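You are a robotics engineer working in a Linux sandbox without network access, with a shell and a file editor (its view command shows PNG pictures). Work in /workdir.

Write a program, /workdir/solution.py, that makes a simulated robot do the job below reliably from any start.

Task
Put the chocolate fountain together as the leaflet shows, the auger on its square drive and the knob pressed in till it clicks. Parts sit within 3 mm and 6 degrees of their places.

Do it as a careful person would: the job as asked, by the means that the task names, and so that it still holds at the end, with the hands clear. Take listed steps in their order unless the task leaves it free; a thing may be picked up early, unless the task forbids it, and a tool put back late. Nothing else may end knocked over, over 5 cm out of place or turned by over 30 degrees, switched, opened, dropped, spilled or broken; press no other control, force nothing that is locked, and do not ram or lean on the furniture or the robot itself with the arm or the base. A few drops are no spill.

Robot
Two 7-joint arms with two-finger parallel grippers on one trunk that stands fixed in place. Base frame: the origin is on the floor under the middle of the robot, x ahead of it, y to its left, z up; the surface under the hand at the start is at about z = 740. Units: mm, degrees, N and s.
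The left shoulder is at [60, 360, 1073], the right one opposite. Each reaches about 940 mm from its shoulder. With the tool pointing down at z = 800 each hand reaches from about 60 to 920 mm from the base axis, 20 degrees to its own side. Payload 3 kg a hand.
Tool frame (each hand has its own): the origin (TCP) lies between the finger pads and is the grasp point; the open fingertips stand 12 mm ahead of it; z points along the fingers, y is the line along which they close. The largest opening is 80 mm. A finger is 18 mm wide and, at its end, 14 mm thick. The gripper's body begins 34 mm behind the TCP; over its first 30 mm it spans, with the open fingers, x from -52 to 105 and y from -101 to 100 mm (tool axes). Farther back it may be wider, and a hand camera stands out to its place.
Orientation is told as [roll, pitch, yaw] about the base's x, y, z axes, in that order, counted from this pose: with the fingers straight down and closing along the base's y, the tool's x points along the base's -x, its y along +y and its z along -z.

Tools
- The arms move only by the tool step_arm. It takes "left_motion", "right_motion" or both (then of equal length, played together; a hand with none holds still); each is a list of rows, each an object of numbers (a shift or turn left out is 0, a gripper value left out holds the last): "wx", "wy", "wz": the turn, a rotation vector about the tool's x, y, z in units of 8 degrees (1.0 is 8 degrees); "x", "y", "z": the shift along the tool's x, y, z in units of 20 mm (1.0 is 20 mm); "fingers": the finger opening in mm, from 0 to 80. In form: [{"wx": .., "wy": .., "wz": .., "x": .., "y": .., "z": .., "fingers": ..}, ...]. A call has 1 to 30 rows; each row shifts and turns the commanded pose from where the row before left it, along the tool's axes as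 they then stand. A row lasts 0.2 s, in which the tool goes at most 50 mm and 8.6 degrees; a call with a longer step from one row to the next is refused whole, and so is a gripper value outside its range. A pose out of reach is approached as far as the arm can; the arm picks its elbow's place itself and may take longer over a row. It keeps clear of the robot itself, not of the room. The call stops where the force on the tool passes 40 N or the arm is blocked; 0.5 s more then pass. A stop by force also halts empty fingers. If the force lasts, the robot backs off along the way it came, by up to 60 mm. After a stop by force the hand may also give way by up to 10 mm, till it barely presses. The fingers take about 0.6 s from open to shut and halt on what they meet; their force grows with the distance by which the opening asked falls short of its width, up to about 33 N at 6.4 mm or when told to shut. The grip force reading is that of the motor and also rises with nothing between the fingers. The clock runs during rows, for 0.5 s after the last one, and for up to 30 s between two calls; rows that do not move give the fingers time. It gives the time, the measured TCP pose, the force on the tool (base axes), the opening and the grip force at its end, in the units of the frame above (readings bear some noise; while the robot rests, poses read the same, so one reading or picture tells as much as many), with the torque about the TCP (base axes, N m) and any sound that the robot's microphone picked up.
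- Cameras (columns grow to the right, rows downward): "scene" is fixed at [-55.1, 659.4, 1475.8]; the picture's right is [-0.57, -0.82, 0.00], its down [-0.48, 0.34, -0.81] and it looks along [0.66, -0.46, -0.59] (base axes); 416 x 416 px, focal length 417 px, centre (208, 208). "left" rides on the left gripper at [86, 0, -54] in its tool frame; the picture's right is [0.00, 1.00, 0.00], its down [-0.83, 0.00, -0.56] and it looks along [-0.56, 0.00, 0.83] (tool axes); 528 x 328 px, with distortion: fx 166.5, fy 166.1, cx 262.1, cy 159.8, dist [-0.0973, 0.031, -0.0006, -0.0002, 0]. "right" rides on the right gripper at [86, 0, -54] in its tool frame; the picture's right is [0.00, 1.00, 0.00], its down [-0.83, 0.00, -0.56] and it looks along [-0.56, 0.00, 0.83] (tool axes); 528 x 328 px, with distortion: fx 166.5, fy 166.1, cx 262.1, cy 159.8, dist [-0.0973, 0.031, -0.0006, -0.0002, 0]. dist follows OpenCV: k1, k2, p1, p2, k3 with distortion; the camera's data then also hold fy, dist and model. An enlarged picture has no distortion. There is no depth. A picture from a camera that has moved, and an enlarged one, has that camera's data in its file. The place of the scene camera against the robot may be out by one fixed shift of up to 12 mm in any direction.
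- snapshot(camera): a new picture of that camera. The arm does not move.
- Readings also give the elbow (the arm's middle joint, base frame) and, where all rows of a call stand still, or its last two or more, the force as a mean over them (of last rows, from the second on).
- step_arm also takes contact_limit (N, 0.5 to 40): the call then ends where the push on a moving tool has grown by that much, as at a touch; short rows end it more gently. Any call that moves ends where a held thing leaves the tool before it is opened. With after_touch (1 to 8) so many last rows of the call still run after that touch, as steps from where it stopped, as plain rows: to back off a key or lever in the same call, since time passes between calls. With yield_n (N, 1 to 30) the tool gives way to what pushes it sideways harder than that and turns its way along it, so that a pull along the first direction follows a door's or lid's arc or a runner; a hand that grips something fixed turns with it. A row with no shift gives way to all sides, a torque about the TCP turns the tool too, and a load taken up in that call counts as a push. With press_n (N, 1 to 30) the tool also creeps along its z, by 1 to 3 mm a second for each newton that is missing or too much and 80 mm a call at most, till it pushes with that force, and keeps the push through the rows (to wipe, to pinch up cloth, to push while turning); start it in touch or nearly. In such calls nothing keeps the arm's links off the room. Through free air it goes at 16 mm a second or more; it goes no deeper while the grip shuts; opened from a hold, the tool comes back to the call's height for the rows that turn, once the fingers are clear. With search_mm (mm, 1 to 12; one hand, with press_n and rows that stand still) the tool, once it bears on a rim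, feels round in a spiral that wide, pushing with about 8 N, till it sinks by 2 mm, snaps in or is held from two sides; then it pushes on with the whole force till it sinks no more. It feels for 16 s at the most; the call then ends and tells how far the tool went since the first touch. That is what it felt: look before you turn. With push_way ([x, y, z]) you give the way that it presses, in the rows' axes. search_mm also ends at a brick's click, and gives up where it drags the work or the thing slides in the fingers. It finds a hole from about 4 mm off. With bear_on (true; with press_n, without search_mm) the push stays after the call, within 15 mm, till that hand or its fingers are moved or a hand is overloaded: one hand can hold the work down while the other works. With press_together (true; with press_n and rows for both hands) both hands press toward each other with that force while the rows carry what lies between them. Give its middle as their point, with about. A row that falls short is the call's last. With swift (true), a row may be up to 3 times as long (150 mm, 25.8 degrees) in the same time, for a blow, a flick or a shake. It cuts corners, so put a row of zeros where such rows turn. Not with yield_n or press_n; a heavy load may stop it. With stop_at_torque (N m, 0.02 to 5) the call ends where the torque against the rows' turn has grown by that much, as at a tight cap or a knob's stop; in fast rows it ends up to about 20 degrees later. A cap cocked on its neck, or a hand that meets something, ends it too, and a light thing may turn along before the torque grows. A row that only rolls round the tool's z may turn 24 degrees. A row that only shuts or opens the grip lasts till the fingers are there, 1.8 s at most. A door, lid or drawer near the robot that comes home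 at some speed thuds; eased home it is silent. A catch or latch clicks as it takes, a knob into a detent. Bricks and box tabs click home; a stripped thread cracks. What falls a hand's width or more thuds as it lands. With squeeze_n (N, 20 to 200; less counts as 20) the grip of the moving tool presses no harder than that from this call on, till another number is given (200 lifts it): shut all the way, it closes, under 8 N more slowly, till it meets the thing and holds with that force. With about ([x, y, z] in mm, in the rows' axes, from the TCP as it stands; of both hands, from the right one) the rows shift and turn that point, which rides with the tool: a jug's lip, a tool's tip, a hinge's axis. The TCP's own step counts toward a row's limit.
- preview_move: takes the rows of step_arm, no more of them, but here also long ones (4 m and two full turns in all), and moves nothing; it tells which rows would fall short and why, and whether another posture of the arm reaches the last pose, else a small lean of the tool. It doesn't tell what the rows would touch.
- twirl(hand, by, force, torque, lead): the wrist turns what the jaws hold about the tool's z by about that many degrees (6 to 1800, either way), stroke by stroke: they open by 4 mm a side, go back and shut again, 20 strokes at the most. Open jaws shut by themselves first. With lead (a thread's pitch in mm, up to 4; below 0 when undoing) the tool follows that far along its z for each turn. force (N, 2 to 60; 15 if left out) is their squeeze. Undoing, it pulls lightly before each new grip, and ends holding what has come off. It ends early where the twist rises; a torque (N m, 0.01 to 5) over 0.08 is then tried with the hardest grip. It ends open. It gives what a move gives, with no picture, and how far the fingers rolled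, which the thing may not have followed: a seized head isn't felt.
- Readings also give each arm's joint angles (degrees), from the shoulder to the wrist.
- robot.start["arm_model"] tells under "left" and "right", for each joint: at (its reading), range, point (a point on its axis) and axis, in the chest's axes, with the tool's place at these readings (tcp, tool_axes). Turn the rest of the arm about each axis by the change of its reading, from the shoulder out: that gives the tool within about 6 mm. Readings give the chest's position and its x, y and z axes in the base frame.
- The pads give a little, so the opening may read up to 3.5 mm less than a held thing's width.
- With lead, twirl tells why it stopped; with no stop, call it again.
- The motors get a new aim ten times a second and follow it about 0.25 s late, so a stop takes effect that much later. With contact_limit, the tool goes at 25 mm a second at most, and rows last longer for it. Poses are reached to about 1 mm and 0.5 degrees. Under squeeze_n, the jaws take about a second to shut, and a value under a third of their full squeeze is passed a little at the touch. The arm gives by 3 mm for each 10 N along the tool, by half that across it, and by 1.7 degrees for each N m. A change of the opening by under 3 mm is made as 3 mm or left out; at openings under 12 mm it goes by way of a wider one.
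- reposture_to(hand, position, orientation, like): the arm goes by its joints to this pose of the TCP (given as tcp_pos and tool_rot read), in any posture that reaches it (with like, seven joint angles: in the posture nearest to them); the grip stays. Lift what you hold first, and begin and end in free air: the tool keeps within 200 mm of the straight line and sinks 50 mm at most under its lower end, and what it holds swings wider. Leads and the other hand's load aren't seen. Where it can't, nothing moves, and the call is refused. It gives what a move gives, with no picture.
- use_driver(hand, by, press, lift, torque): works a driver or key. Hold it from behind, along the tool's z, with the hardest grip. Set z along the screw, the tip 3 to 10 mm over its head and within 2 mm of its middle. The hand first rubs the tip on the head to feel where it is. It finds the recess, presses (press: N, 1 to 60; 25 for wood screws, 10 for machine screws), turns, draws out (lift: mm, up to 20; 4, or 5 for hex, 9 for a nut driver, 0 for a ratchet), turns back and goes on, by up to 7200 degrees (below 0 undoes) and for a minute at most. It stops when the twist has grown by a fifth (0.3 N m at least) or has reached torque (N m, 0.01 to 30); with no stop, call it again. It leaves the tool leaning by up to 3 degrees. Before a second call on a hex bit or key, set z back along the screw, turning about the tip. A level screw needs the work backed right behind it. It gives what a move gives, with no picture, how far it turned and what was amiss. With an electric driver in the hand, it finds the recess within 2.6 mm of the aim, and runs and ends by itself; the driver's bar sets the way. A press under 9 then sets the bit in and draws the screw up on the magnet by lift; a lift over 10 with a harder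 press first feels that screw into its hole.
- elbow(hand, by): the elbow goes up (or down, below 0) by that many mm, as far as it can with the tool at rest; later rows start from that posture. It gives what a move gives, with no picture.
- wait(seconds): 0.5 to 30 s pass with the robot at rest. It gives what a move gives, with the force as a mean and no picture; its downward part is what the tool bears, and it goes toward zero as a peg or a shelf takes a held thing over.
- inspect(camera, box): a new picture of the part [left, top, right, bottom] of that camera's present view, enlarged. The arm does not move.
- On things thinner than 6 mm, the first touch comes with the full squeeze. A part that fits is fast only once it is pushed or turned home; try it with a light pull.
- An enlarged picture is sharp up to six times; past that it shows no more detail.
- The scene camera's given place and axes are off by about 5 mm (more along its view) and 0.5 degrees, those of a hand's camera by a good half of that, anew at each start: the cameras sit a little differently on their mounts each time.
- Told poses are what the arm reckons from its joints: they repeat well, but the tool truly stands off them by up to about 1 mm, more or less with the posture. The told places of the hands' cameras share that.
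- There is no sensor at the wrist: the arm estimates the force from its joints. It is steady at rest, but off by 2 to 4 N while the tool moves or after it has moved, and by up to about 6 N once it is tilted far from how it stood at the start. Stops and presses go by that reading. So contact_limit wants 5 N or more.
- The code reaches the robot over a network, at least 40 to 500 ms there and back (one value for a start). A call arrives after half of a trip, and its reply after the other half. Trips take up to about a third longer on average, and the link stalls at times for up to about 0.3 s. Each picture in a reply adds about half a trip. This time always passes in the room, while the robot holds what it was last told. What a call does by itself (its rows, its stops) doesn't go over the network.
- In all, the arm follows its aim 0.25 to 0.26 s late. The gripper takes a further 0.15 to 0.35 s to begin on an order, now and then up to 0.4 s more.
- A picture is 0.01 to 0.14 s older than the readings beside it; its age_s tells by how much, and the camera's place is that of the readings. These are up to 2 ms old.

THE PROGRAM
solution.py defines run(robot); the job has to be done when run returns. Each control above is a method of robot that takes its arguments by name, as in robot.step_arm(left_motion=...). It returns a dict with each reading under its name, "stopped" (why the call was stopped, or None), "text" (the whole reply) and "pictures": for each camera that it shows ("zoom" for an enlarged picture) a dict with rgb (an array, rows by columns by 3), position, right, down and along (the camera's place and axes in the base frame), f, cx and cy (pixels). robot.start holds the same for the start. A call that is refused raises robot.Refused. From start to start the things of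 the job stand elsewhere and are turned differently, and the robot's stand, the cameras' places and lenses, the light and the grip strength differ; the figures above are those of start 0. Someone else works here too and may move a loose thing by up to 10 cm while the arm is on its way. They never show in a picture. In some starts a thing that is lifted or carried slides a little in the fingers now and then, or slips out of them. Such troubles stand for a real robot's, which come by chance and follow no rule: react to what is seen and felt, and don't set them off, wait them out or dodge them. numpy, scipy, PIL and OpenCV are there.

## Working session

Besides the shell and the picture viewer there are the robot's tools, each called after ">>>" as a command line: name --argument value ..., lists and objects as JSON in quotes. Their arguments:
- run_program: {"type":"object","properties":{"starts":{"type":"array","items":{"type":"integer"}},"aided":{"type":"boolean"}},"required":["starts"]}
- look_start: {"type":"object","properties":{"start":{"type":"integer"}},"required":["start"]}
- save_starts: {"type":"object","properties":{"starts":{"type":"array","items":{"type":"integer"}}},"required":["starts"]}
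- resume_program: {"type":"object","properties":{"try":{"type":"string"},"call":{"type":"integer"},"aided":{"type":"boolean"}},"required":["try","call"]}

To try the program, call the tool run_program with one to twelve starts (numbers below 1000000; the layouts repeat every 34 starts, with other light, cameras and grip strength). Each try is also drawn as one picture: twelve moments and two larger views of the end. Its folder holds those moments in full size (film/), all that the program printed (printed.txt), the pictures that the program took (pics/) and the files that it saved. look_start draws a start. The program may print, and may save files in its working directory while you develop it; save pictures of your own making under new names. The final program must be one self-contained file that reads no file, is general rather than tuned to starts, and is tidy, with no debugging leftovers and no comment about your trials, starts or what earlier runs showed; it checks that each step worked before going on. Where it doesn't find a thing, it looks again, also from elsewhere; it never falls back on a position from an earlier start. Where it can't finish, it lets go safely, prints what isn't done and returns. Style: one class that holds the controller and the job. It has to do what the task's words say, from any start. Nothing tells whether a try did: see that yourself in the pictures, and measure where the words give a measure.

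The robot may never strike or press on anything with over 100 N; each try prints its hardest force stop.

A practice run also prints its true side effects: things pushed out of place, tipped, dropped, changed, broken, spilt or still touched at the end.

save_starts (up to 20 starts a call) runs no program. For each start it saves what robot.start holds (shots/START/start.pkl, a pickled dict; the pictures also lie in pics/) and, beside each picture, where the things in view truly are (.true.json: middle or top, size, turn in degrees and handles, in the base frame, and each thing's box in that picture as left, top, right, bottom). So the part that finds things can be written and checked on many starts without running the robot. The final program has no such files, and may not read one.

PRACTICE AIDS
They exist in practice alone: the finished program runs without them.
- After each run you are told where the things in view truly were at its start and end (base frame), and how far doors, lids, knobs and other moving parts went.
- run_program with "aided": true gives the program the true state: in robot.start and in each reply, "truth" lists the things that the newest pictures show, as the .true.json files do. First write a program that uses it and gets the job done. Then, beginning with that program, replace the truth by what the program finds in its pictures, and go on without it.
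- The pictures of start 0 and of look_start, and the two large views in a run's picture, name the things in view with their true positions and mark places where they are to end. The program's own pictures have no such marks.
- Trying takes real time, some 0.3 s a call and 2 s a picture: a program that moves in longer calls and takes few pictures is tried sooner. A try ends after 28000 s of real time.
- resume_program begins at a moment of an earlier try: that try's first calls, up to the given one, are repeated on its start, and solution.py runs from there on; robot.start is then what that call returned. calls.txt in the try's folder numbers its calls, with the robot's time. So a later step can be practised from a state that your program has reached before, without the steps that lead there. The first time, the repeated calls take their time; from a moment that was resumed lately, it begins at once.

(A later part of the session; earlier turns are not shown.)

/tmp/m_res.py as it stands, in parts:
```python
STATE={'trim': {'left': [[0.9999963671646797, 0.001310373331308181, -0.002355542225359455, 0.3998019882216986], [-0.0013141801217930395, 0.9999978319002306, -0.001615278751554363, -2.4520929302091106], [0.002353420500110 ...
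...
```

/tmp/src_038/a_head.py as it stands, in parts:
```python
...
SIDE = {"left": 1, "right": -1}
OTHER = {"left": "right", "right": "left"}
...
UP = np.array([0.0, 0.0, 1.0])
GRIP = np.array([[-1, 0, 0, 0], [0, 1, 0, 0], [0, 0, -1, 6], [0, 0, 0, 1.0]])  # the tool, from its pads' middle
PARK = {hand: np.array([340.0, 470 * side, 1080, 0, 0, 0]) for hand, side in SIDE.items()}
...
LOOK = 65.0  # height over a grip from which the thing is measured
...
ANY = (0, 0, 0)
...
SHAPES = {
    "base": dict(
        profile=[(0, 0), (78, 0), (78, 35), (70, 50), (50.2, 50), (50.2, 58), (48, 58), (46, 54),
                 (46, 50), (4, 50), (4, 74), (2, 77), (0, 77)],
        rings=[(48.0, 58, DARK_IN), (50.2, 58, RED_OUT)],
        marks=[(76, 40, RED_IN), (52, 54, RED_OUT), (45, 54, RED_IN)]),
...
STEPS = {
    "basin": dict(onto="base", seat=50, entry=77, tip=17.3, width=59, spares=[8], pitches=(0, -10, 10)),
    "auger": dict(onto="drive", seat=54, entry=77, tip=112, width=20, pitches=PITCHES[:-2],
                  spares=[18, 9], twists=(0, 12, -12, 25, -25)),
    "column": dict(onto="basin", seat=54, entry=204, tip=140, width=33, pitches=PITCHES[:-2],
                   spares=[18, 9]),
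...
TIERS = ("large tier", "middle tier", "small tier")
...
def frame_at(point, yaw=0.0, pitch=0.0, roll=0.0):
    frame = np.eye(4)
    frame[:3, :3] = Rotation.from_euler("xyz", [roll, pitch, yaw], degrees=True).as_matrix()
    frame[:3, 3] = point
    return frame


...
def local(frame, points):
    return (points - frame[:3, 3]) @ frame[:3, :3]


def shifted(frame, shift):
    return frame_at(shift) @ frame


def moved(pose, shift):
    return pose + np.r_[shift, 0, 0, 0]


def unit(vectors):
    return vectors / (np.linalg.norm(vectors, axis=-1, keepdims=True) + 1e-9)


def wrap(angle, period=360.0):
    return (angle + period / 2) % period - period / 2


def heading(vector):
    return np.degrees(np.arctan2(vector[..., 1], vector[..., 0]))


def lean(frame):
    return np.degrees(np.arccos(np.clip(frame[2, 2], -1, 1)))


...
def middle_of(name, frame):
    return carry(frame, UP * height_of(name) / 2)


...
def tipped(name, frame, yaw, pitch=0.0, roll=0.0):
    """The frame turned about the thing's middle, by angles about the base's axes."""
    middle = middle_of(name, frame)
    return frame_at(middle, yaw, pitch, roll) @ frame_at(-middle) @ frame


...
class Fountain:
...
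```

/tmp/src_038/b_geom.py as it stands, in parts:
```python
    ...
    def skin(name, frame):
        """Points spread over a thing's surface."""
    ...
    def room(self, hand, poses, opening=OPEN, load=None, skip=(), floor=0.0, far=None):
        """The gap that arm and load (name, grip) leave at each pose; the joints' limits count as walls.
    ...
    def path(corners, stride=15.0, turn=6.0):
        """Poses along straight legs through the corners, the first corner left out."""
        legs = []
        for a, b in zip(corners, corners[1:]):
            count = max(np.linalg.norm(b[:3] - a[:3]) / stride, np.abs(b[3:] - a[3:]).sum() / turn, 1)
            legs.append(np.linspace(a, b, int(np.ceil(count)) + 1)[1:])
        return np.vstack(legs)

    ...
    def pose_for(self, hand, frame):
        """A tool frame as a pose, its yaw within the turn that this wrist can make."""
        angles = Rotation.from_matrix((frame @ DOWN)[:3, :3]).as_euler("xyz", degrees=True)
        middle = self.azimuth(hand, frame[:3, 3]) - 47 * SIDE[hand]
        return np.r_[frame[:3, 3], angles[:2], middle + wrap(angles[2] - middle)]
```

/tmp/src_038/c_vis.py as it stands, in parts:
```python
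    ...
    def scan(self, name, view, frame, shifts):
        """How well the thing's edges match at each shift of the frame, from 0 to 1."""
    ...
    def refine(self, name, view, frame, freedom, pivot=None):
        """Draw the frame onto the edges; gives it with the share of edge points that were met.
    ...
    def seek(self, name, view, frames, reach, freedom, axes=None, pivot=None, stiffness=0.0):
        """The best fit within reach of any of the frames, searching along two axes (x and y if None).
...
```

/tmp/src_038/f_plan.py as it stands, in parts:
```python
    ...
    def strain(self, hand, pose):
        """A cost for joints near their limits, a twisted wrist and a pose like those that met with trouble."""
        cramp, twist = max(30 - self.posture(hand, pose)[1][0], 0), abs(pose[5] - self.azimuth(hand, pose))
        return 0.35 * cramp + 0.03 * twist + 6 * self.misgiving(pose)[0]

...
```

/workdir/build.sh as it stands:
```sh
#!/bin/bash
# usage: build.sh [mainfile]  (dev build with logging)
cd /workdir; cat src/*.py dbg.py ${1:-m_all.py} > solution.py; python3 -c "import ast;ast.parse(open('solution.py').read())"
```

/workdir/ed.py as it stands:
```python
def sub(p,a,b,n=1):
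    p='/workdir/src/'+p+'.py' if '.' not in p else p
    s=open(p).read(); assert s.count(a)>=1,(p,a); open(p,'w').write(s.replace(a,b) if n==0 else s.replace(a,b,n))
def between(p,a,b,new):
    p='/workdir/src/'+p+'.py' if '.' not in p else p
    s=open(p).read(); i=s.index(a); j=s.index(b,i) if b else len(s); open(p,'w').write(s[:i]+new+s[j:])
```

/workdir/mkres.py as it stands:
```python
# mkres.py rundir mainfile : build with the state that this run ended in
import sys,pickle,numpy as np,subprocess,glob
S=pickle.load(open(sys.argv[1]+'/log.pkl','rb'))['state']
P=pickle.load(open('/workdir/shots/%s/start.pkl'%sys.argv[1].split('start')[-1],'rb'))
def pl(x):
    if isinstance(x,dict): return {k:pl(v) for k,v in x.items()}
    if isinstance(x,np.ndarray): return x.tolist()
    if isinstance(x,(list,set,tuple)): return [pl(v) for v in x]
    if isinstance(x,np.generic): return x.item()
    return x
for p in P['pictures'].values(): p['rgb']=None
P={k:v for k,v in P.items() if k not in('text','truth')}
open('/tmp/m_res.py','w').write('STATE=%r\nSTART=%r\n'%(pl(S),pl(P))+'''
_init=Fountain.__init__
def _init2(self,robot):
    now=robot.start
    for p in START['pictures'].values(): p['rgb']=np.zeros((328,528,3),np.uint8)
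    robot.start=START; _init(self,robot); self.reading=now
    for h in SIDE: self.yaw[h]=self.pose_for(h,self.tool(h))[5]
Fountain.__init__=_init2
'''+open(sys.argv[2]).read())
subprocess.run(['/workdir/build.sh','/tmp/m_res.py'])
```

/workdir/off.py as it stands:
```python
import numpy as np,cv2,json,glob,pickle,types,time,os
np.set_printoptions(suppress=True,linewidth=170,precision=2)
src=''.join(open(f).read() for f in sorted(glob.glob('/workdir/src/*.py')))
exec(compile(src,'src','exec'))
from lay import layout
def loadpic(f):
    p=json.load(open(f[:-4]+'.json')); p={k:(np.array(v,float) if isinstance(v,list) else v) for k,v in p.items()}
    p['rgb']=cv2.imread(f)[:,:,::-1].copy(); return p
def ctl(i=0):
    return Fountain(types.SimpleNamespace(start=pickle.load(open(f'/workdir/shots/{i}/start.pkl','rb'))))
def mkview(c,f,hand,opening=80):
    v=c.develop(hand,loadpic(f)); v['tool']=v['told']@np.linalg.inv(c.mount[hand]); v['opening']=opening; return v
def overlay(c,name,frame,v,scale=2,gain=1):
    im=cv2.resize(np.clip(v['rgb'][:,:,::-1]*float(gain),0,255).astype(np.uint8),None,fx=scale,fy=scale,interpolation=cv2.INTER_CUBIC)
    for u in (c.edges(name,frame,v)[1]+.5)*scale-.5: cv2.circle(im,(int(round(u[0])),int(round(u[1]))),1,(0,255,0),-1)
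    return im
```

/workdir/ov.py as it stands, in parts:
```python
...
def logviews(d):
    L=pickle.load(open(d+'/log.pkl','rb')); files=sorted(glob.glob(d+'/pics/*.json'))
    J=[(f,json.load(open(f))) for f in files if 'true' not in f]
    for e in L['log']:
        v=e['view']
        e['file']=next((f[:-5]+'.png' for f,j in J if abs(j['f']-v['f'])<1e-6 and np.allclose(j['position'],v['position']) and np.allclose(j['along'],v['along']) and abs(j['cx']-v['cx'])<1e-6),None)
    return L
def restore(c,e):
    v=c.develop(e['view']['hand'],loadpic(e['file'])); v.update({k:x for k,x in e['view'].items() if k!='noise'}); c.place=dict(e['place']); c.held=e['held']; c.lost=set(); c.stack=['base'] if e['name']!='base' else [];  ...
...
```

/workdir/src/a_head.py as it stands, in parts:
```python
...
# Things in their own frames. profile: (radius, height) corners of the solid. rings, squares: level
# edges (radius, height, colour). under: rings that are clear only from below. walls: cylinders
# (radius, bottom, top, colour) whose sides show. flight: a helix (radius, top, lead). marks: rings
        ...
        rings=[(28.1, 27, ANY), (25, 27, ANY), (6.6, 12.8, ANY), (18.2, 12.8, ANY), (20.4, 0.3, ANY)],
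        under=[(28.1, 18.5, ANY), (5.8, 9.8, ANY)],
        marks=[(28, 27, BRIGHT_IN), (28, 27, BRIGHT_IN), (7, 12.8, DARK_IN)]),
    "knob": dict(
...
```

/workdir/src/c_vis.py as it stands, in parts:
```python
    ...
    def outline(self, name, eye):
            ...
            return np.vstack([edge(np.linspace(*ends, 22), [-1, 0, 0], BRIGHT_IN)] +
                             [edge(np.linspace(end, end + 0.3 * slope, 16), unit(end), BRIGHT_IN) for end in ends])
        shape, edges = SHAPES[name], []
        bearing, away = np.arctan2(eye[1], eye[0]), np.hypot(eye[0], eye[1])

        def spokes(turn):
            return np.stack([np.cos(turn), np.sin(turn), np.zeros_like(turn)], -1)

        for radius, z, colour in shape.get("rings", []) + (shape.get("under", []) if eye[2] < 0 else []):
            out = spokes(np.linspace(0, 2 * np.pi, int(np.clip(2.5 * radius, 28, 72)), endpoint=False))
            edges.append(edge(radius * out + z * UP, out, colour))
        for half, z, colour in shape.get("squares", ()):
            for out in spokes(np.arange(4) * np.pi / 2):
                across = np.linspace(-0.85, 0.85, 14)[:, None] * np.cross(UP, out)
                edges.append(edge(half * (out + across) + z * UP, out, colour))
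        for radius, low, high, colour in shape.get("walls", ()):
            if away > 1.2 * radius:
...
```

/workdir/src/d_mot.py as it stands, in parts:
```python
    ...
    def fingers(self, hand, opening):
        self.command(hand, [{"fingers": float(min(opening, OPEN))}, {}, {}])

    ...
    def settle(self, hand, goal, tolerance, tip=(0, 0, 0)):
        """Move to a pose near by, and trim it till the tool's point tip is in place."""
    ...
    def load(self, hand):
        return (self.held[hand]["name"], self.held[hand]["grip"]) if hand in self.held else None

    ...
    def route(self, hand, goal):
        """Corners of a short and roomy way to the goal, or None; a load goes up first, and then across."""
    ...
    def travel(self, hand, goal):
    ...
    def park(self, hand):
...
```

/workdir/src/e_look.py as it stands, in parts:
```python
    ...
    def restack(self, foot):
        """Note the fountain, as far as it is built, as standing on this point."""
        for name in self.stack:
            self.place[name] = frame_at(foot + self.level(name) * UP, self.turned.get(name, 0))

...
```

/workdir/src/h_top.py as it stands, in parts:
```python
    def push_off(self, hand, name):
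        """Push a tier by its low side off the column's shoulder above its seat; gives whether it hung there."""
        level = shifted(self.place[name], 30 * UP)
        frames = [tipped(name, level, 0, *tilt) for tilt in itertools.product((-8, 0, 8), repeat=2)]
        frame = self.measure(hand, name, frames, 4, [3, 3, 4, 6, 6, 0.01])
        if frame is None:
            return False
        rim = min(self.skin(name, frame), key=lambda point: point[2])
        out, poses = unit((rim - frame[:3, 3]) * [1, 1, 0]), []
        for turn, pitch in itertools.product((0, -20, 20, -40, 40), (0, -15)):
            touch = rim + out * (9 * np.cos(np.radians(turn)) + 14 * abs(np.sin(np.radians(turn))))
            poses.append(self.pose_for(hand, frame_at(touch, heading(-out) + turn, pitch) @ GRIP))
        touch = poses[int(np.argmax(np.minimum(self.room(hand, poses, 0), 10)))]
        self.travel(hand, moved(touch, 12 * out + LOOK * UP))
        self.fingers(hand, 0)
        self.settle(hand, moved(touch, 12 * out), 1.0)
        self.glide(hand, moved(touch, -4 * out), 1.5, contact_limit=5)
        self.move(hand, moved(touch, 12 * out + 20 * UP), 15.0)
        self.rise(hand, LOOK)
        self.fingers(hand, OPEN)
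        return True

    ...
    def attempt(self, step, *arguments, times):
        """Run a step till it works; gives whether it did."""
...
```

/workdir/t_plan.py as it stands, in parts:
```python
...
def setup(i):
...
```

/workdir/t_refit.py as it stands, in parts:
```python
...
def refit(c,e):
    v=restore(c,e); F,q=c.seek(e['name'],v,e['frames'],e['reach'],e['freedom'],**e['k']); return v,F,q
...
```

View /tmp/m.png

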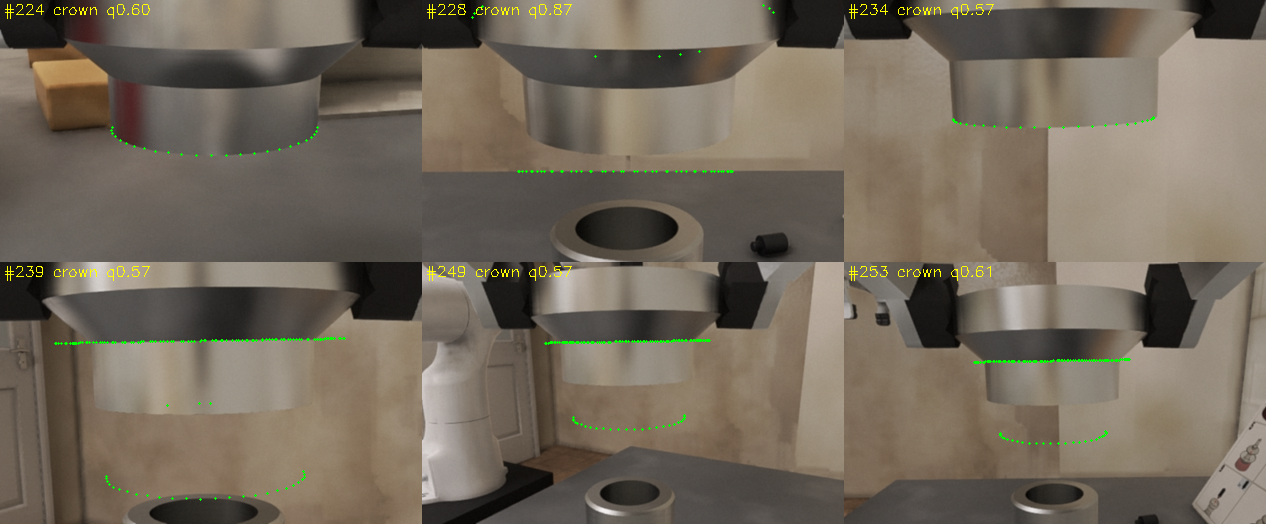

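```bash
cd /workdir && cat > t_cr6.py <<'EOF'
from t_refit import *
from multiprocessing import Pool
import copy,off
BASE=copy.deepcopy(SHAPES['crown'])
_out=Fountain.outline
def outline(self,name,eye):
    if name!='crown' or VAR=='old': return _out(self,name,eye)
    s=copy.deepcopy(BASE); low=eye[2]<LIM[VAR]*np.hypot(eye[0],eye[1])
    if low:
        s['rings']+=[(28.1,18.5,ANY),(20.4,11,ANY)]; s['under']=[(5.8,9.8,ANY)]
        s['walls']=[(20.4,0,11,ANY)]
    SHAPES['crown']=s
    try: return _out(self,name,eye)
    finally: SHAPES['crown']=BASE
Fountain.outline=outline
LIM=dict(old=0,a=0.6,b=1.2,c=99)
def one(d):
    global VAR
    c=ctl(0); out=[]
    for e in logviews(d)['log']:
        if e['name']=='crown' and e['truth'] and e['file']:
            g=e['frames'][len(e['frames'])//2]; near=min(np.linalg.norm(middle_of('crown',f)-e['truth']['centre']) for f in e['frames'])
            if near>e['reach']+3: continue
            eye=local(g,e['view']['frame'][:3,3]); row=[]
            for VAR in LIM:
                v,F,q=refit(c,e); err=middle_of('crown',F)-e['truth']['centre']
                row.append((q,np.linalg.norm(err),abs(lean(F)-e['truth']['tilt'])))
            out.append((d[5:],e['n'],'H' if 'axes' in e['k'] else 'C' if g[2,3]>900 else 'T',np.degrees(np.arctan2(eye[2],np.hypot(*eye[:2]))),row))
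    return out
if __name__=='__main__':
    R=sum(Pool(os.cpu_count()).map(one,[d for d in sorted(glob.glob('runs/02[3589]*')+glob.glob('runs/041*')) if os.path.exists(d+'/log.pkl')]),[])
    pickle.dump(R,open('/tmp/cr6.pkl','wb')); np.set_printoptions(precision=2,suppress=True,linewidth=200)
    for kind in 'HCT':
        for lo,hi in ((-90,0),(0,31),(31,50),(50,90)):
            A=np.array([r[4] for r in R if r[2]==kind and lo<=r[3]<hi])
            if len(A): print(kind,lo,hi,len(A),'q',np.median(A[:,:,0],0),'q10',np.percentile(A[:,:,0],10,axis=0),'err',np.median(A[:,:,1],0),'tilt',np.median(A[:,:,2],0),'bad',((A[:,:,1]>3)|(A[:,:,2]>5)).sum(0))
EOF
./build.sh; time python3 t_cr6.py
```

```text
H 0 31 18 q [0.8 0.7 0.7 0.7] q10 [0.57 0.62 0.62 0.62] err [1.29 1.24 1.33 1.33] tilt [0.41 0.43 0.38 0.38] bad [4 1 1 1]
H 31 50 56 q [0.87 0.87 0.77 0.77] q10 [0.84 0.84 0.73 0.73] err [0.99 0.99 1.02 1.02] tilt [0.24 0.24 0.25 0.26] bad [0 0 0 0]
H 50 90 28 q [0.8  0.8  0.8  0.78] q10 [0.71 0.71 0.71 0.71] err [1.05 1.05 1.05 0.98] tilt [0.29 0.29 0.29 0.33] bad [0 0 0 0]
C 31 50 65 q [0.88 0.88 0.79 0.79] q10 [0.84 0.84 0.76 0.76] err [1.05 1.05 1.12 1.12] tilt [0. 0. 0. 0.] bad [0 0 0 0]
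C 50 90 27 q [0.89 0.89 0.89 0.88] q10 [0.79 0.79 0.79 0.79] err [1.14 1.14 1.14 1.24] tilt [0.2  0.2  0.2  0.15] bad [0 0 0 0]
T -90 0 9 q [0.28 0.31 0.31 0.31] q10 [0.23 0.25 0.25 0.25] err [14.36 11.42 11.42 11.42] tilt [86.24 99.41 99.41 99.41] bad [8 7 7 6]
T 0 31 6 q [0.74 0.63 0.63 0.63] q10 [0.71 0.57 0.58 0.58] err [2.39 1.67 1.53 1.53] tilt [0.07 0.11 0.11 0.11] bad [3 0 1 1]
T 31 50 49 q [0.88 0.88 0.81 0.81] q10 [0.34 0.34 0.36 0.36] err [1.71 1.71 1.69 1.69] tilt [0. 0. 0. 0.] bad [14 14 13 13]
T 50 90 177 q [0.9  0.9  0.9  0.87] q10 [0.85 0.85 0.85 0.81] err [1.48 1.48 1.48 1.54] tilt [0. 0. 0. 0.] bad [46 45 45 46]
real	5m32.508s
user	10m53.125s
sys	0m1.209s
```

```bash
cd /workdir && python3 - <<'EOF'
from ed import *
sub('a_head','''        under=[(28.1, 18.5, ANY), (5.8, 9.8, ANY)],
''','''        under=[(28.1, 18.5, ANY), (20.4, 11, ANY), (5.8, 9.8, ANY)], walls=[(20.4, 0, 11, ANY)],
''')
sub('a_head','under: rings that are clear only from below.','under: rings that are clear only from low down.')
sub('c_vis','if eye[2] < 0 else []','if eye[2] < 0.6 * away else []')
EOF
awk 'length>120' src/*.py; ./build.sh; cat > t_reg.py <<'EOF'
# refit logged in-hand and low views with the present source; list those that are or were off
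from t_refit import *
from multiprocessing import Pool
def one(d):
    c=ctl(0); out=[]
    for e in logviews(d)['log']:
        n=e['name']
        if n in STEPS and e['truth'] and e['file']:
            g=e['frames'][len(e['frames'])//2]; near=min(np.linalg.norm(middle_of(n,f)-e['truth']['centre']) for f in e['frames'])
            eye=local(g,e['view']['frame'][:3,3]); el=np.degrees(np.arctan2(eye[2],np.hypot(*eye[:2])))
            if near>e['reach']+3: continue
            def row(F,q): return (q,np.linalg.norm(middle_of(n,F)-e['truth']['centre']),abs(lean(F)-e['truth']['tilt']))
            old=row(e['F'],e['q']); redo=(n=='crown' and ('axes' in e['k'] or g[2,3]>900)) or (n in TIERS or n=='crown') and 0<el<32
            if redo or 'axes' in e['k']: out.append((d[5:],e['n'],n,'H' if 'axes' in e['k'] else 'T',el,old,row(*refit(c,e)[1:]) if redo else old))
    return out
if __name__=='__main__':
    R=sum(Pool(os.cpu_count()).map(one,[d for d in sorted(glob.glob('runs/02[589]*')+glob.glob('runs/041*')) if os.path.exists(d+'/log.pkl')]),[])
    np.set_printoptions(precision=2,suppress=True,linewidth=200)
    for n in STEPS:
        for kind in 'HT':
            A=np.array([r[5:] for r in R if r[2]==n and r[3]==kind])
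            if len(A): print(n,kind,len(A),'q',np.median(A[:,:,0],0),'qmin',A[:,:,0].min(0),'err',np.median(A[:,:,1],0))
    for r in R:
        if r[3]=='H' and (max(r[5][1],r[6][1])>3 or max(r[5][2],r[6][2])>4 or r[6][0]<.55 and r[2]!='auger'): print(*r[:4],round(r[4]),np.array(r[5]),np.array(r[6]))
EOF
time python3 t_reg.py
```

```text
basin H 94 q [0.87 0.87] qmin [0.77 0.77] err [0.93 0.93]
auger H 92 q [0.82 0.82] qmin [0.59 0.59] err [1.03 1.03]
column H 93 q [0.77 0.77] qmin [0.58 0.58] err [1.1 1.1]
large tier H 96 q [0.77 0.77] qmin [0.42 0.42] err [1.05 1.05]
middle tier H 89 q [0.83 0.83] qmin [0.55 0.55] err [1.1  1.11]
middle tier T 6 q [0.85 0.83] qmin [0.82 0.81] err [1.11 1.05]
small tier H 90 q [0.74 0.74] qmin [0.56 0.56] err [1.1 1.1]
small tier T 1 q [0.76 0.76] qmin [0.76 0.76] err [0.27 0.26]
crown H 92 q [0.85 0.83] qmin [0.55 0.56] err [1.06 1.07]
crown T 89 q [0.88 0.87] qmin [0.7  0.53] err [1.12 1.1 ]
knob H 84 q [0.88 0.88] qmin [0.64 0.64] err [1.08 1.08]
025_start74 245 knob H 10 [0.71 1.22 9.11] [0.71 1.22 9.11]
025_start77 86 auger H 64 [0.83 3.63 1.03] [0.83 3.63 1.03]
025_start77 92 auger H 65 [0.77 3.02 0.83] [0.77 3.02 0.83]
028_start103 267 knob H 11 [0.81 3.31 0.04] [0.81 3.31 0.04]
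028_start84 218 crown H 16 [0.6  5.76 0.91] [0.71 1.62 0.65]
029_start108 146 large tier H 58 [0.42 1.21 0.46] [0.42 1.21 0.46]
029_start108 147 large tier H 58 [0.48 0.48 0.74] [0.48 0.48 0.74]
029_start108 148 large tier H 58 [0.47 1.35 0.34] [0.47 1.35 0.34]
029_start108 149 large tier H 58 [0.48 0.51 0.57] [0.48 0.51 0.57]
029_start108 150 large tier H 58 [0.5  1.28 0.37] [0.5  1.28 0.37]
029_start117 103 auger H 65 [0.59 3.99 0.67] [0.59 3.99 0.67]
029_start117 242 knob H 7 [0.72 4.61 2.81] [0.72 4.61 2.81]
041_start136 228 crown H 15 [ 0.87  8.31 18.19] [0.61 1.36 0.95]
041_start136 234 crown H 0 [0.57 3.14 0.95] [0.71 1.02 0.11]
041_start136 239 crown H 5 [ 0.57 16.96  0.34] [0.56 5.21 0.28]
041_start140 295 knob H 8 [0.78 3.27 1.31] [0.78 3.27 1.31]
041_start141 250 crown H 22 [0.88 1.54 0.63] [0.75 4.25 1.9 ]
real	1m1.386s
user	1m55.043s
sys	0m0.505s
```

```bash
cd /workdir && cat > t_v.py <<'EOF'
from t_refit import *
c=ctl(0); ims=[]
for a in sys.argv[1:]:
    d,n=a.split(':')
    for e in logviews('runs/'+d)['log']:
        if e['n']==int(n):
            v,F,q=refit(c,e); err=middle_of(e['name'],F)-e['truth']['centre']
            o=overlay(c,e['name'],F,v,1,max(1,90/v['rgb'].mean()))[::-1,::-1].copy(); o=cv2.resize(o,(528,328))
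            cv2.putText(o,f"{a} q{q:.2f} {err.round(1)}",(3,14),0,.5,(0,255,255)); ims.append(o)
while len(ims)%2: ims.append(ims[0]*0)
cv2.imwrite('/tmp/m.png',np.vstack([np.hstack(ims[i:i+2]) for i in range(0,len(ims),2)]))
EOF
python3 t_v.py 041_start136:228 041_start136:234 041_start141:250 028_start84:218
```

```text
(no output)
```

View /tmp/m.png

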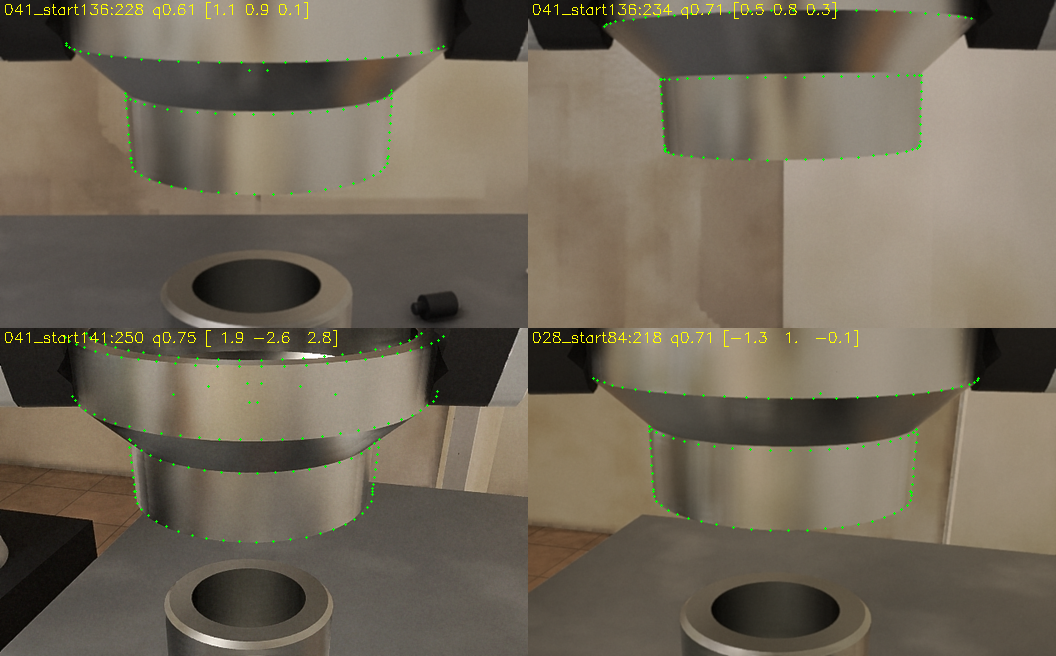

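```bash
cd /workdir && cat > t_cr7.py <<'EOF'
from t_refit import *
R=pickle.load(open('/tmp/cr6.pkl','rb')); want={(r[0],r[1]) for r in R if r[2]=='H' and r[3]<31 and r[4][1][1]<3}
c=ctl(0); E=[]
for d in sorted({w[0] for w in want}):
    for e in logviews('runs/'+d)['log']:
        if (d,e['n']) in want:
            v=restore(c,e); F,q=c.seek('crown',v,e['frames'],e['reach'],e['freedom'],**e['k']); E.append((e,v,F))
for z0,z1,z2,r1 in itertools.product((0,0.3),(11,11.5,12),(18.5,19,19.5),(20.4,)):
    s=SHAPES['crown']; s['under']=[(28.1,z2,ANY),(r1,z1,ANY),(5.8,9.8,ANY)]; s['rings'][-1]=(r1,z0,ANY); s['walls']=[(r1,0,11,ANY)]
    A=[]
    for e,v,F in E:
        c.place=dict(e['place']); c.held=e['held']
        G,q=c.refine('crown',v,F,e['freedom'],e['k']['pivot']); A.append((q,c.scan('crown',v,G,np.zeros((1,3)))[0],np.linalg.norm(middle_of('crown',G)-e['truth']['centre'])))
    A=np.array(A); print(z0,z1,z2,r1,A.mean(0).round(3).tolist(),A[:,0].min().round(2),A[:,2].max().round(1))
EOF
python3 t_cr7.py
```

```text
0 11 18.5 20.4 [0.721, 0.529, 1.214] 0.63 2.7
0 11 19 20.4 [0.665, 0.484, 1.32] 0.45 4.2
0 11 19.5 20.4 [0.69, 0.495, 1.099] 0.54 2.1
0 11.5 18.5 20.4 [0.685, 0.51, 1.24] 0.56 2.6
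0 11.5 19 20.4 [0.658, 0.495, 1.424] 0.58 4.3
0 11.5 19.5 20.4 [0.607, 0.448, 1.265] 0.45 3.9
0 12 18.5 20.4 [0.671, 0.485, 1.182] 0.59 2.2
0 12 19 20.4 [0.647, 0.485, 1.281] 0.49 4.3
0 12 19.5 20.4 [0.653, 0.482, 1.352] 0.58 5.7
0.3 11 18.5 20.4 [0.675, 0.5, 1.305] 0.56 5.1
0.3 11 19 20.4 [0.658, 0.483, 1.44] 0.49 6.6
0.3 11 19.5 20.4 [0.617, 0.457, 1.275] 0.32 4.4
0.3 11.5 18.5 20.4 [0.725, 0.531, 1.127] 0.58 1.8
0.3 11.5 19 20.4 [0.677, 0.498, 1.256] 0.54 2.8
0.3 11.5 19.5 20.4 [0.62, 0.457, 1.326] 0.52 4.9
0.3 12 18.5 20.4 [0.665, 0.485, 1.111] 0.54 1.9
0.3 12 19 20.4 [0.655, 0.493, 1.249] 0.54 3.3
0.3 12 19.5 20.4 [0.647, 0.484, 1.311] 0.55 5.1
```

```bash
cd /workdir && python3 - <<'EOF'
from ed import *
sub('a_head','(20.4, 11, ANY), (5.8','(20.4, 11.5, ANY), (5.8')
between('h_top','        rim = min(self.skin(name, frame)','        self.settle(hand, moved(touch, 12 * out), 1.0)','''        rim = min(self.skin(name, frame), key=lambda point: point[2])
        out, choices = unit((rim - frame[:3, 3]) * [1, 1, 0]), []
        for pusher, turn, pitch in itertools.product(SIDE, range(-180, 180, 15), (0, -15, 15)):
            point = rim + out * (9 * abs(np.cos(np.radians(turn))) + 14 * abs(np.sin(np.radians(turn))))
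            touch = self.pose_for(pusher, frame_at(point, heading(out) + turn, pitch) @ GRIP)
            gap = self.room(pusher, [moved(touch, way) for way in (-4 * out, 12 * out + LOOK * UP)], 0).min()
            cost = 0.2 * self.strain(pusher, touch) + 0.05 * (abs(pitch) + abs(wrap(turn, 180))) + (pusher != hand)
            choices.append((min(gap, 12) - cost, pusher, touch))
        _, hand, touch = max(choices, key=lambda choice: choice[0])
        self.park(OTHER[hand])
        self.fingers(hand, 0)
        self.travel(hand, moved(touch, 12 * out + LOOK * UP))
''')
EOF
awk 'length>120' src/*.py; sed -n 1,26p src/h_top.py; cat t_hung.py | head -30; cat t_plan.py | head -30
```

```text
    def push_off(self, hand, name):
        """Push a tier by its low side off the column's shoulder above its seat; gives whether it hung there."""
        level = shifted(self.place[name], 30 * UP)
        frames = [tipped(name, level, 0, *tilt) for tilt in itertools.product((-8, 0, 8), repeat=2)]
        frame = self.measure(hand, name, frames, 4, [3, 3, 4, 6, 6, 0.01])
        if frame is None:
            return False
        rim = min(self.skin(name, frame), key=lambda point: point[2])
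        out, choices = unit((rim - frame[:3, 3]) * [1, 1, 0]), []
        for pusher, turn, pitch in itertools.product(SIDE, range(-180, 180, 15), (0, -15, 15)):
            point = rim + out * (9 * abs(np.cos(np.radians(turn))) + 14 * abs(np.sin(np.radians(turn))))
            touch = self.pose_for(pusher, frame_at(point, heading(out) + turn, pitch) @ GRIP)
            gap = self.room(pusher, [moved(touch, way) for way in (-4 * out, 12 * out + LOOK * UP)], 0).min()
            cost = 0.2 * self.strain(pusher, touch) + 0.05 * (abs(pitch) + abs(wrap(turn, 180))) + (pusher != hand)
            choices.append((min(gap, 12) - cost, pusher, touch))
        _, hand, touch = max(choices, key=lambda choice: choice[0])
        self.park(OTHER[hand])
        self.fingers(hand, 0)
        self.travel(hand, moved(touch, 12 * out + LOOK * UP))
        self.settle(hand, moved(touch, 12 * out), 1.0)
        self.glide(hand, moved(touch, -4 * out), 1.5, contact_limit=5)
        self.move(hand, moved(touch, 12 * out + 20 * UP), 15.0)
        self.rise(hand, LOOK)
        self.fingers(hand, OPEN)
        return True

from t_refit import *
import re
d='runs/029_start111'; L=logviews(d); c=ctl(9)
S=L['state']; c.trim=S['trim']
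calls=[l.split() for l in open(d+'/calls.txt')]
takes=[int(x[0]) for x in calls if x[-1] in('inspect','snapshot')]
files=[f for f in sorted(glob.glob(d+'/pics/*.png'),key=lambda f:int(re.search(r'(\d+)_',f.split('/')[-1])[1])) if not f.split('/')[-1].startswith('000')]
c.place=dict(S['place']); c.stack=['base','basin','auger','column','large tier']; c.lost=set(); c.turned=S['turned']; c.restack(c.place['base'][:3,3])
ims=[]
for n in (192,195,198,201):
    v=mkview(c,files[takes.index(n)],'left'); name='large tier'
    level=shifted(c.place[name],30*UP)
    frames=[tipped(name,level,0,*t) for t in itertools.product((-8,0,8),repeat=2)]
    F,q=c.seek(name,v,frames,4,[3,3,4,6,6,.01]); print(n,q,middle_of(name,F),lean(F),heading(F[:3,2]))
    print('  seat',c.seek(name,v,[c.place[name]],4,[2,2,2,2,2,.01])[1])
    ims.append(overlay(c,name,F,v,1)[::-1,::-1])
from off import *
import sys
def setup(i):
    c=ctl(i); T=layout(i); c.turned['base']=T['base']['yaw']
    if 'auger stand' not in T: T['auger stand']=T['auger']
    for n,t in T.items():
        if n=='auger': continue
        ce=np.array(t['centre'],float)
        if n=='leaflet': c.place[n]=frame_at([ce[0]-96,ce[1],TABLE])
        else: c.keep(n,resting(n,ce,t['yaw'],90*(n=='knob')))
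    c.place['auger']=c.on_stand(0)
    if 'leaflet' not in c.place: c.place['leaflet']=frame_at([855,T.get('knob stand',{'centre':[0,360]})['centre'][1]-60,TABLE])
    c.lost=set()
    return c
if __name__=='__main__':
  for i in range(25):
    c=setup(i); out=[]; t=time.time()
    for n in STEPS:
        if n not in c.place: out.append(n+' ?'); c.stack.append(n); c.restack(c.place['base'][:3,3]); continue
        p=c.plan(n)
        out.append(f"{n[:3]} {p['hand'][0]}{p['pose'][4]:.0f}/{p['pose'][5]:.0f} m{p['merit']:.0f}" if p else n[:3]+' NONE')
        c.stack.append(n); c.restack(c.place['base'][:3,3])
    print(i,' | '.join(out),'%.0fs'%(time.time()-t))
```

```bash
cd /workdir && ./build.sh && cat > t_push.py <<'EOF'
from t_plan import *
class Stop(Exception): pass
for i in range(0,25):
  c=setup(i); out=[]
  for n in ('basin','auger','column','large tier'): c.stack.append(n)
  c.restack(c.place['base'][:3,3]); n='large tier'
  for az in range(0,360,45):
    F=tipped(n,shifted(c.place[n],30*UP),0,10.5*np.cos(np.radians(az)),-10.5*np.sin(np.radians(az)))
    c.measure=lambda *a,**k:F; c.park=lambda h:None; c.fingers=lambda h,w:None
    c.reading=dict(c.reading)
    for h in SIDE: c.reading[h+'_tcp_pos']=PARK[h][:3]; c.reading[h+'_tool_rot']=PARK[h][3:]; c.yaw[h]=0; c.reading[h+'_grip_width']=0
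    def travel(h,g):
        out.append(f"{h[0]}{wrap(g[5]-az,360):.0f}/{g[4]:.0f} g{min(c.room(h,[g,moved(g,-LOOK*UP)],0)):.0f}{'' if c.route(h,g) is not None else ' NOWAY'}"); raise Stop
    c.travel=travel
    try: c.push_off('left',n)
    except Stop: pass
  print(i,' | '.join(out))
EOF
time python3 t_push.py
```

```text
0 l-30/0 g9 | l-168/-15 g16 | l158/-15 g16 | r-27/0 g9 | l-165/-15 g16 | l27/0 g9 | l23/0 g10 | l33/0 g9
1 r30/0 g9 | r-33/0 g9 | l173/-15 g15 | l-177/-15 g15 | l-165/-15 g16 | l147/-15 g16 | r-172/-15 g16 | r168/-15 g16
2 l-30/0 g9 | l-168/-15 g16 | l158/-15 g16 | r-27/0 g9 | l-165/-15 g16 | l27/0 g9 | l23/0 g10 | l33/0 g9
3 r30/0 g9 | l-153/-15 g16 | l173/-15 g15 | l168/-15 g16 | l-165/-15 g16 | l147/-15 g16 | r-172/-15 g16 | r168/-15 g16
4 l-30/0 g9 | l-168/-15 g16 | l158/-15 g16 | r-27/0 g9 | l-165/-15 g16 | l27/0 g9 | l23/0 g10 | l33/0 g9
5 l-30/0 g9 | l-168/-15 g16 | l158/-15 g16 | l33/0 g9 | l-165/-15 g16 | l27/0 g9 | l23/0 g10 | l33/0 g9
6 r30/0 g9 | l-153/-15 g16 | l173/-15 g15 | l168/-15 g16 | l-165/-15 g16 | l147/-15 g16 | r-172/-15 g16 | r33/0 g9
7 l-30/0 g9 | l-168/-15 g16 | l158/-15 g16 | l168/-15 g15 | l-165/-15 g16 | l27/0 g9 | l23/0 g10 | l33/0 g9
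8 l-30/0 g9 | l-168/-15 g16 | l158/-15 g16 | l33/0 g9 | l-165/-15 g16 | l27/0 g9 | l23/0 g10 | l33/0 g9
9 l-165/-15 g16 | l177/-15 g15 | l158/-15 g16 | r-27/0 g9 | l-165/-15 g10 | l42/15 g16 | l38/15 g16 | l33/0 g9
10 r30/0 g9 | l-168/-15 g16 | l158/-15 g16 | l33/0 g9 | l-165/-15 g16 | l27/0 g9 | l23/0 g10 | r168/-15 g16
11 l-165/-15 g16 | l177/-15 g15 | l158/-15 g16 | r-27/0 g9 | l-165/-15 g11 | l42/15 g16 | l38/15 g16 | l33/0 g9
12 l-165/-15 g16 | l-168/-15 g16 | l158/-15 g16 | l168/-15 g8 | r-180/-15 g15 | l42/15 g16 | l38/15 g16 | l33/0 g9
13 l-30/0 g9 | l-168/-15 g16 | l158/-15 g16 | l33/0 g9 | l-165/-15 g16 | l27/0 g9 | l23/0 g10 | l33/0 g9
14 l-30/0 g9 | l-168/-15 g16 | l158/-15 g16 | l168/-15 g11 | l-165/-15 g16 | l27/0 g9 | l23/0 g10 | l33/0 g9
15 l-30/0 g9 | l-168/-15 g16 | l158/-15 g16 | l33/0 g9 | l-165/-15 g16 | l27/0 g9 | l23/0 g10 | l33/0 g9
16 l-30/0 g9 | l-168/-15 g16 | l158/-15 g16 | r-27/0 g9 | r-180/-15 g15 | l42/15 g16 | l23/0 g10 | l33/0 g9
17 l-30/0 g9 | l-168/-15 g16 | l158/-15 g16 | r-27/0 g9 | l-165/-15 g16 | l162/-15 g16 | l23/0 g10 | l33/0 g9
18 l-30/0 g9 | l-168/-15 g16 | l158/-15 g16 | l168/-15 g13 | l-165/-15 g16 | l27/0 g9 | l23/0 g10 | l33/0 g9
19 l-30/0 g9 | l-168/-15 g16 | l158/-15 g16 | r-27/0 g9 | l-165/-15 g16 | l27/0 g9 | l23/0 g10 | l33/0 g9
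20 l-30/0 g9 | l-168/-15 g16 | l158/-15 g16 | l33/0 g9 | l-165/-15 g16 | l27/0 g9 | l23/0 g10 | l33/0 g9
21 l-30/0 g9 | l-168/-15 g16 | l158/-15 g16 | r-27/0 g9 | l-165/-15 g16 | l27/0 g9 | l23/0 g10 | l33/0 g9
22 l-30/0 g9 | l-168/-15 g16 | l158/-15 g16 | l168/-15 g16 | l-165/-15 g16 | l27/0 g9 | l23/0 g10 | r168/-15 g16
23 l-30/0 g9 | l-168/-15 g16 | l158/-15 g16 | l33/0 g9 | l-165/-15 g16 | l27/0 g9 | l23/0 g10 | r168/-15 g16
24 l-30/0 g9 | l-168/-15 g16 | l158/-15 g16 | l168/-15 g9 | l-165/-15 g16 | l27/0 g9 | l23/0 g10 | l33/0 g9
real	1m2.501s
user	1m1.564s
sys	0m0.233s
```

>>> save_starts --starts '[139,136]'

```text
shots/139: start.pkl, pics/000_scene.true.json, pics/000_right.true.json, pics/000_left.true.json
shots/136: start.pkl, pics/000_scene.true.json, pics/000_right.true.json, pics/000_left.true.json
```

```bash
cd /workdir && cat > /tmp/m_r.py <<'EOF'

def _main(c):
    c.trim={h:np.array(v) for h,v in STATE['trim'].items()}; c.place={n:np.array(v) for n,v in STATE['place'].items()}
    c.calibrated=set(SIDE); c.turned=STATE['turned']; c.stack=list(STATE['stack']); c.restack(c.place['base'][:3,3])
    c.lost=set()
    print(c.attempt(c.fit,'large tier',times=4))
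EOF
python3 mkres.py runs/041_start139 /tmp/m_r.py
```

```text
(no output)
```

>>> resume_program --try "041_start139" --call 171 --aided true

```text
start 139: the program ran to its end; ended at 305 s after 14 calls; force stops 0; side effects: none; picture: runs/043_start139/film.png
truly, at the start (base frame, mm): fountain base middle [672.0, -72.0, 778.0], turned -86.0 degrees; fountain basin middle [542.0, 156.0, 757.0], turned 169.0 degrees; auger middle [785.0, 87.0, 837.0], turned -74.0 degrees; fountain column middle [825.0, -138.0, 824.0], turned -170.0 degrees; large fountain tier middle [546.0, -251.0, 756.0], turned 170.0 degrees; middle fountain tier middle [815.0, -292.0, 756.0], turned -27.0 degrees; small fountain tier middle [599.0, -422.0, 756.0], turned 131.0 degrees; fountain crown middle [761.0, 186.0, 753.0], turned -80.0 degrees; crown knob middle [690.0, 106.0, 751.0], turned 0.0 degrees
truly, at the end (base frame, mm): fountain base middle [672.0, -72.0, 778.0], turned -86.0 degrees; fountain basin middle [672.0, -72.0, 807.0], turned 154.0 degrees; auger middle [672.0, -72.0, 869.0], turned -88.0 degrees; fountain column middle [673.0, -71.0, 878.0], turned -156.0 degrees; large fountain tier middle [673.0, -71.0, 850.0], turned -144.0 degrees; middle fountain tier middle [815.0, -292.0, 756.0], turned -27.0 degrees; small fountain tier middle [599.0, -422.0, 756.0], turned 131.0 degrees; fountain crown middle [761.0, 186.0, 753.0], turned -80.0 degrees; crown knob middle [690.0, 106.0, 751.0], turned 0.0 degrees; auger stand middle [785.0, 88.0, 761.0], turned -75.0 degrees; leaflet middle [951.0, 234.0, 873.0], turned -90.0 degrees; knob stand middle [765.0, 295.0, 750.0], turned -90.0 degrees
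MOVED large tier call 11
Trouble: the large tier hung on the column
True
clock 305 calls 14 cpu 2 stack 5 click False
```

```bash
cd /workdir && ./build.sh && rm -rf /tmp/src_043 && cp -r src /tmp/src_043
```

```text
(no output)
```

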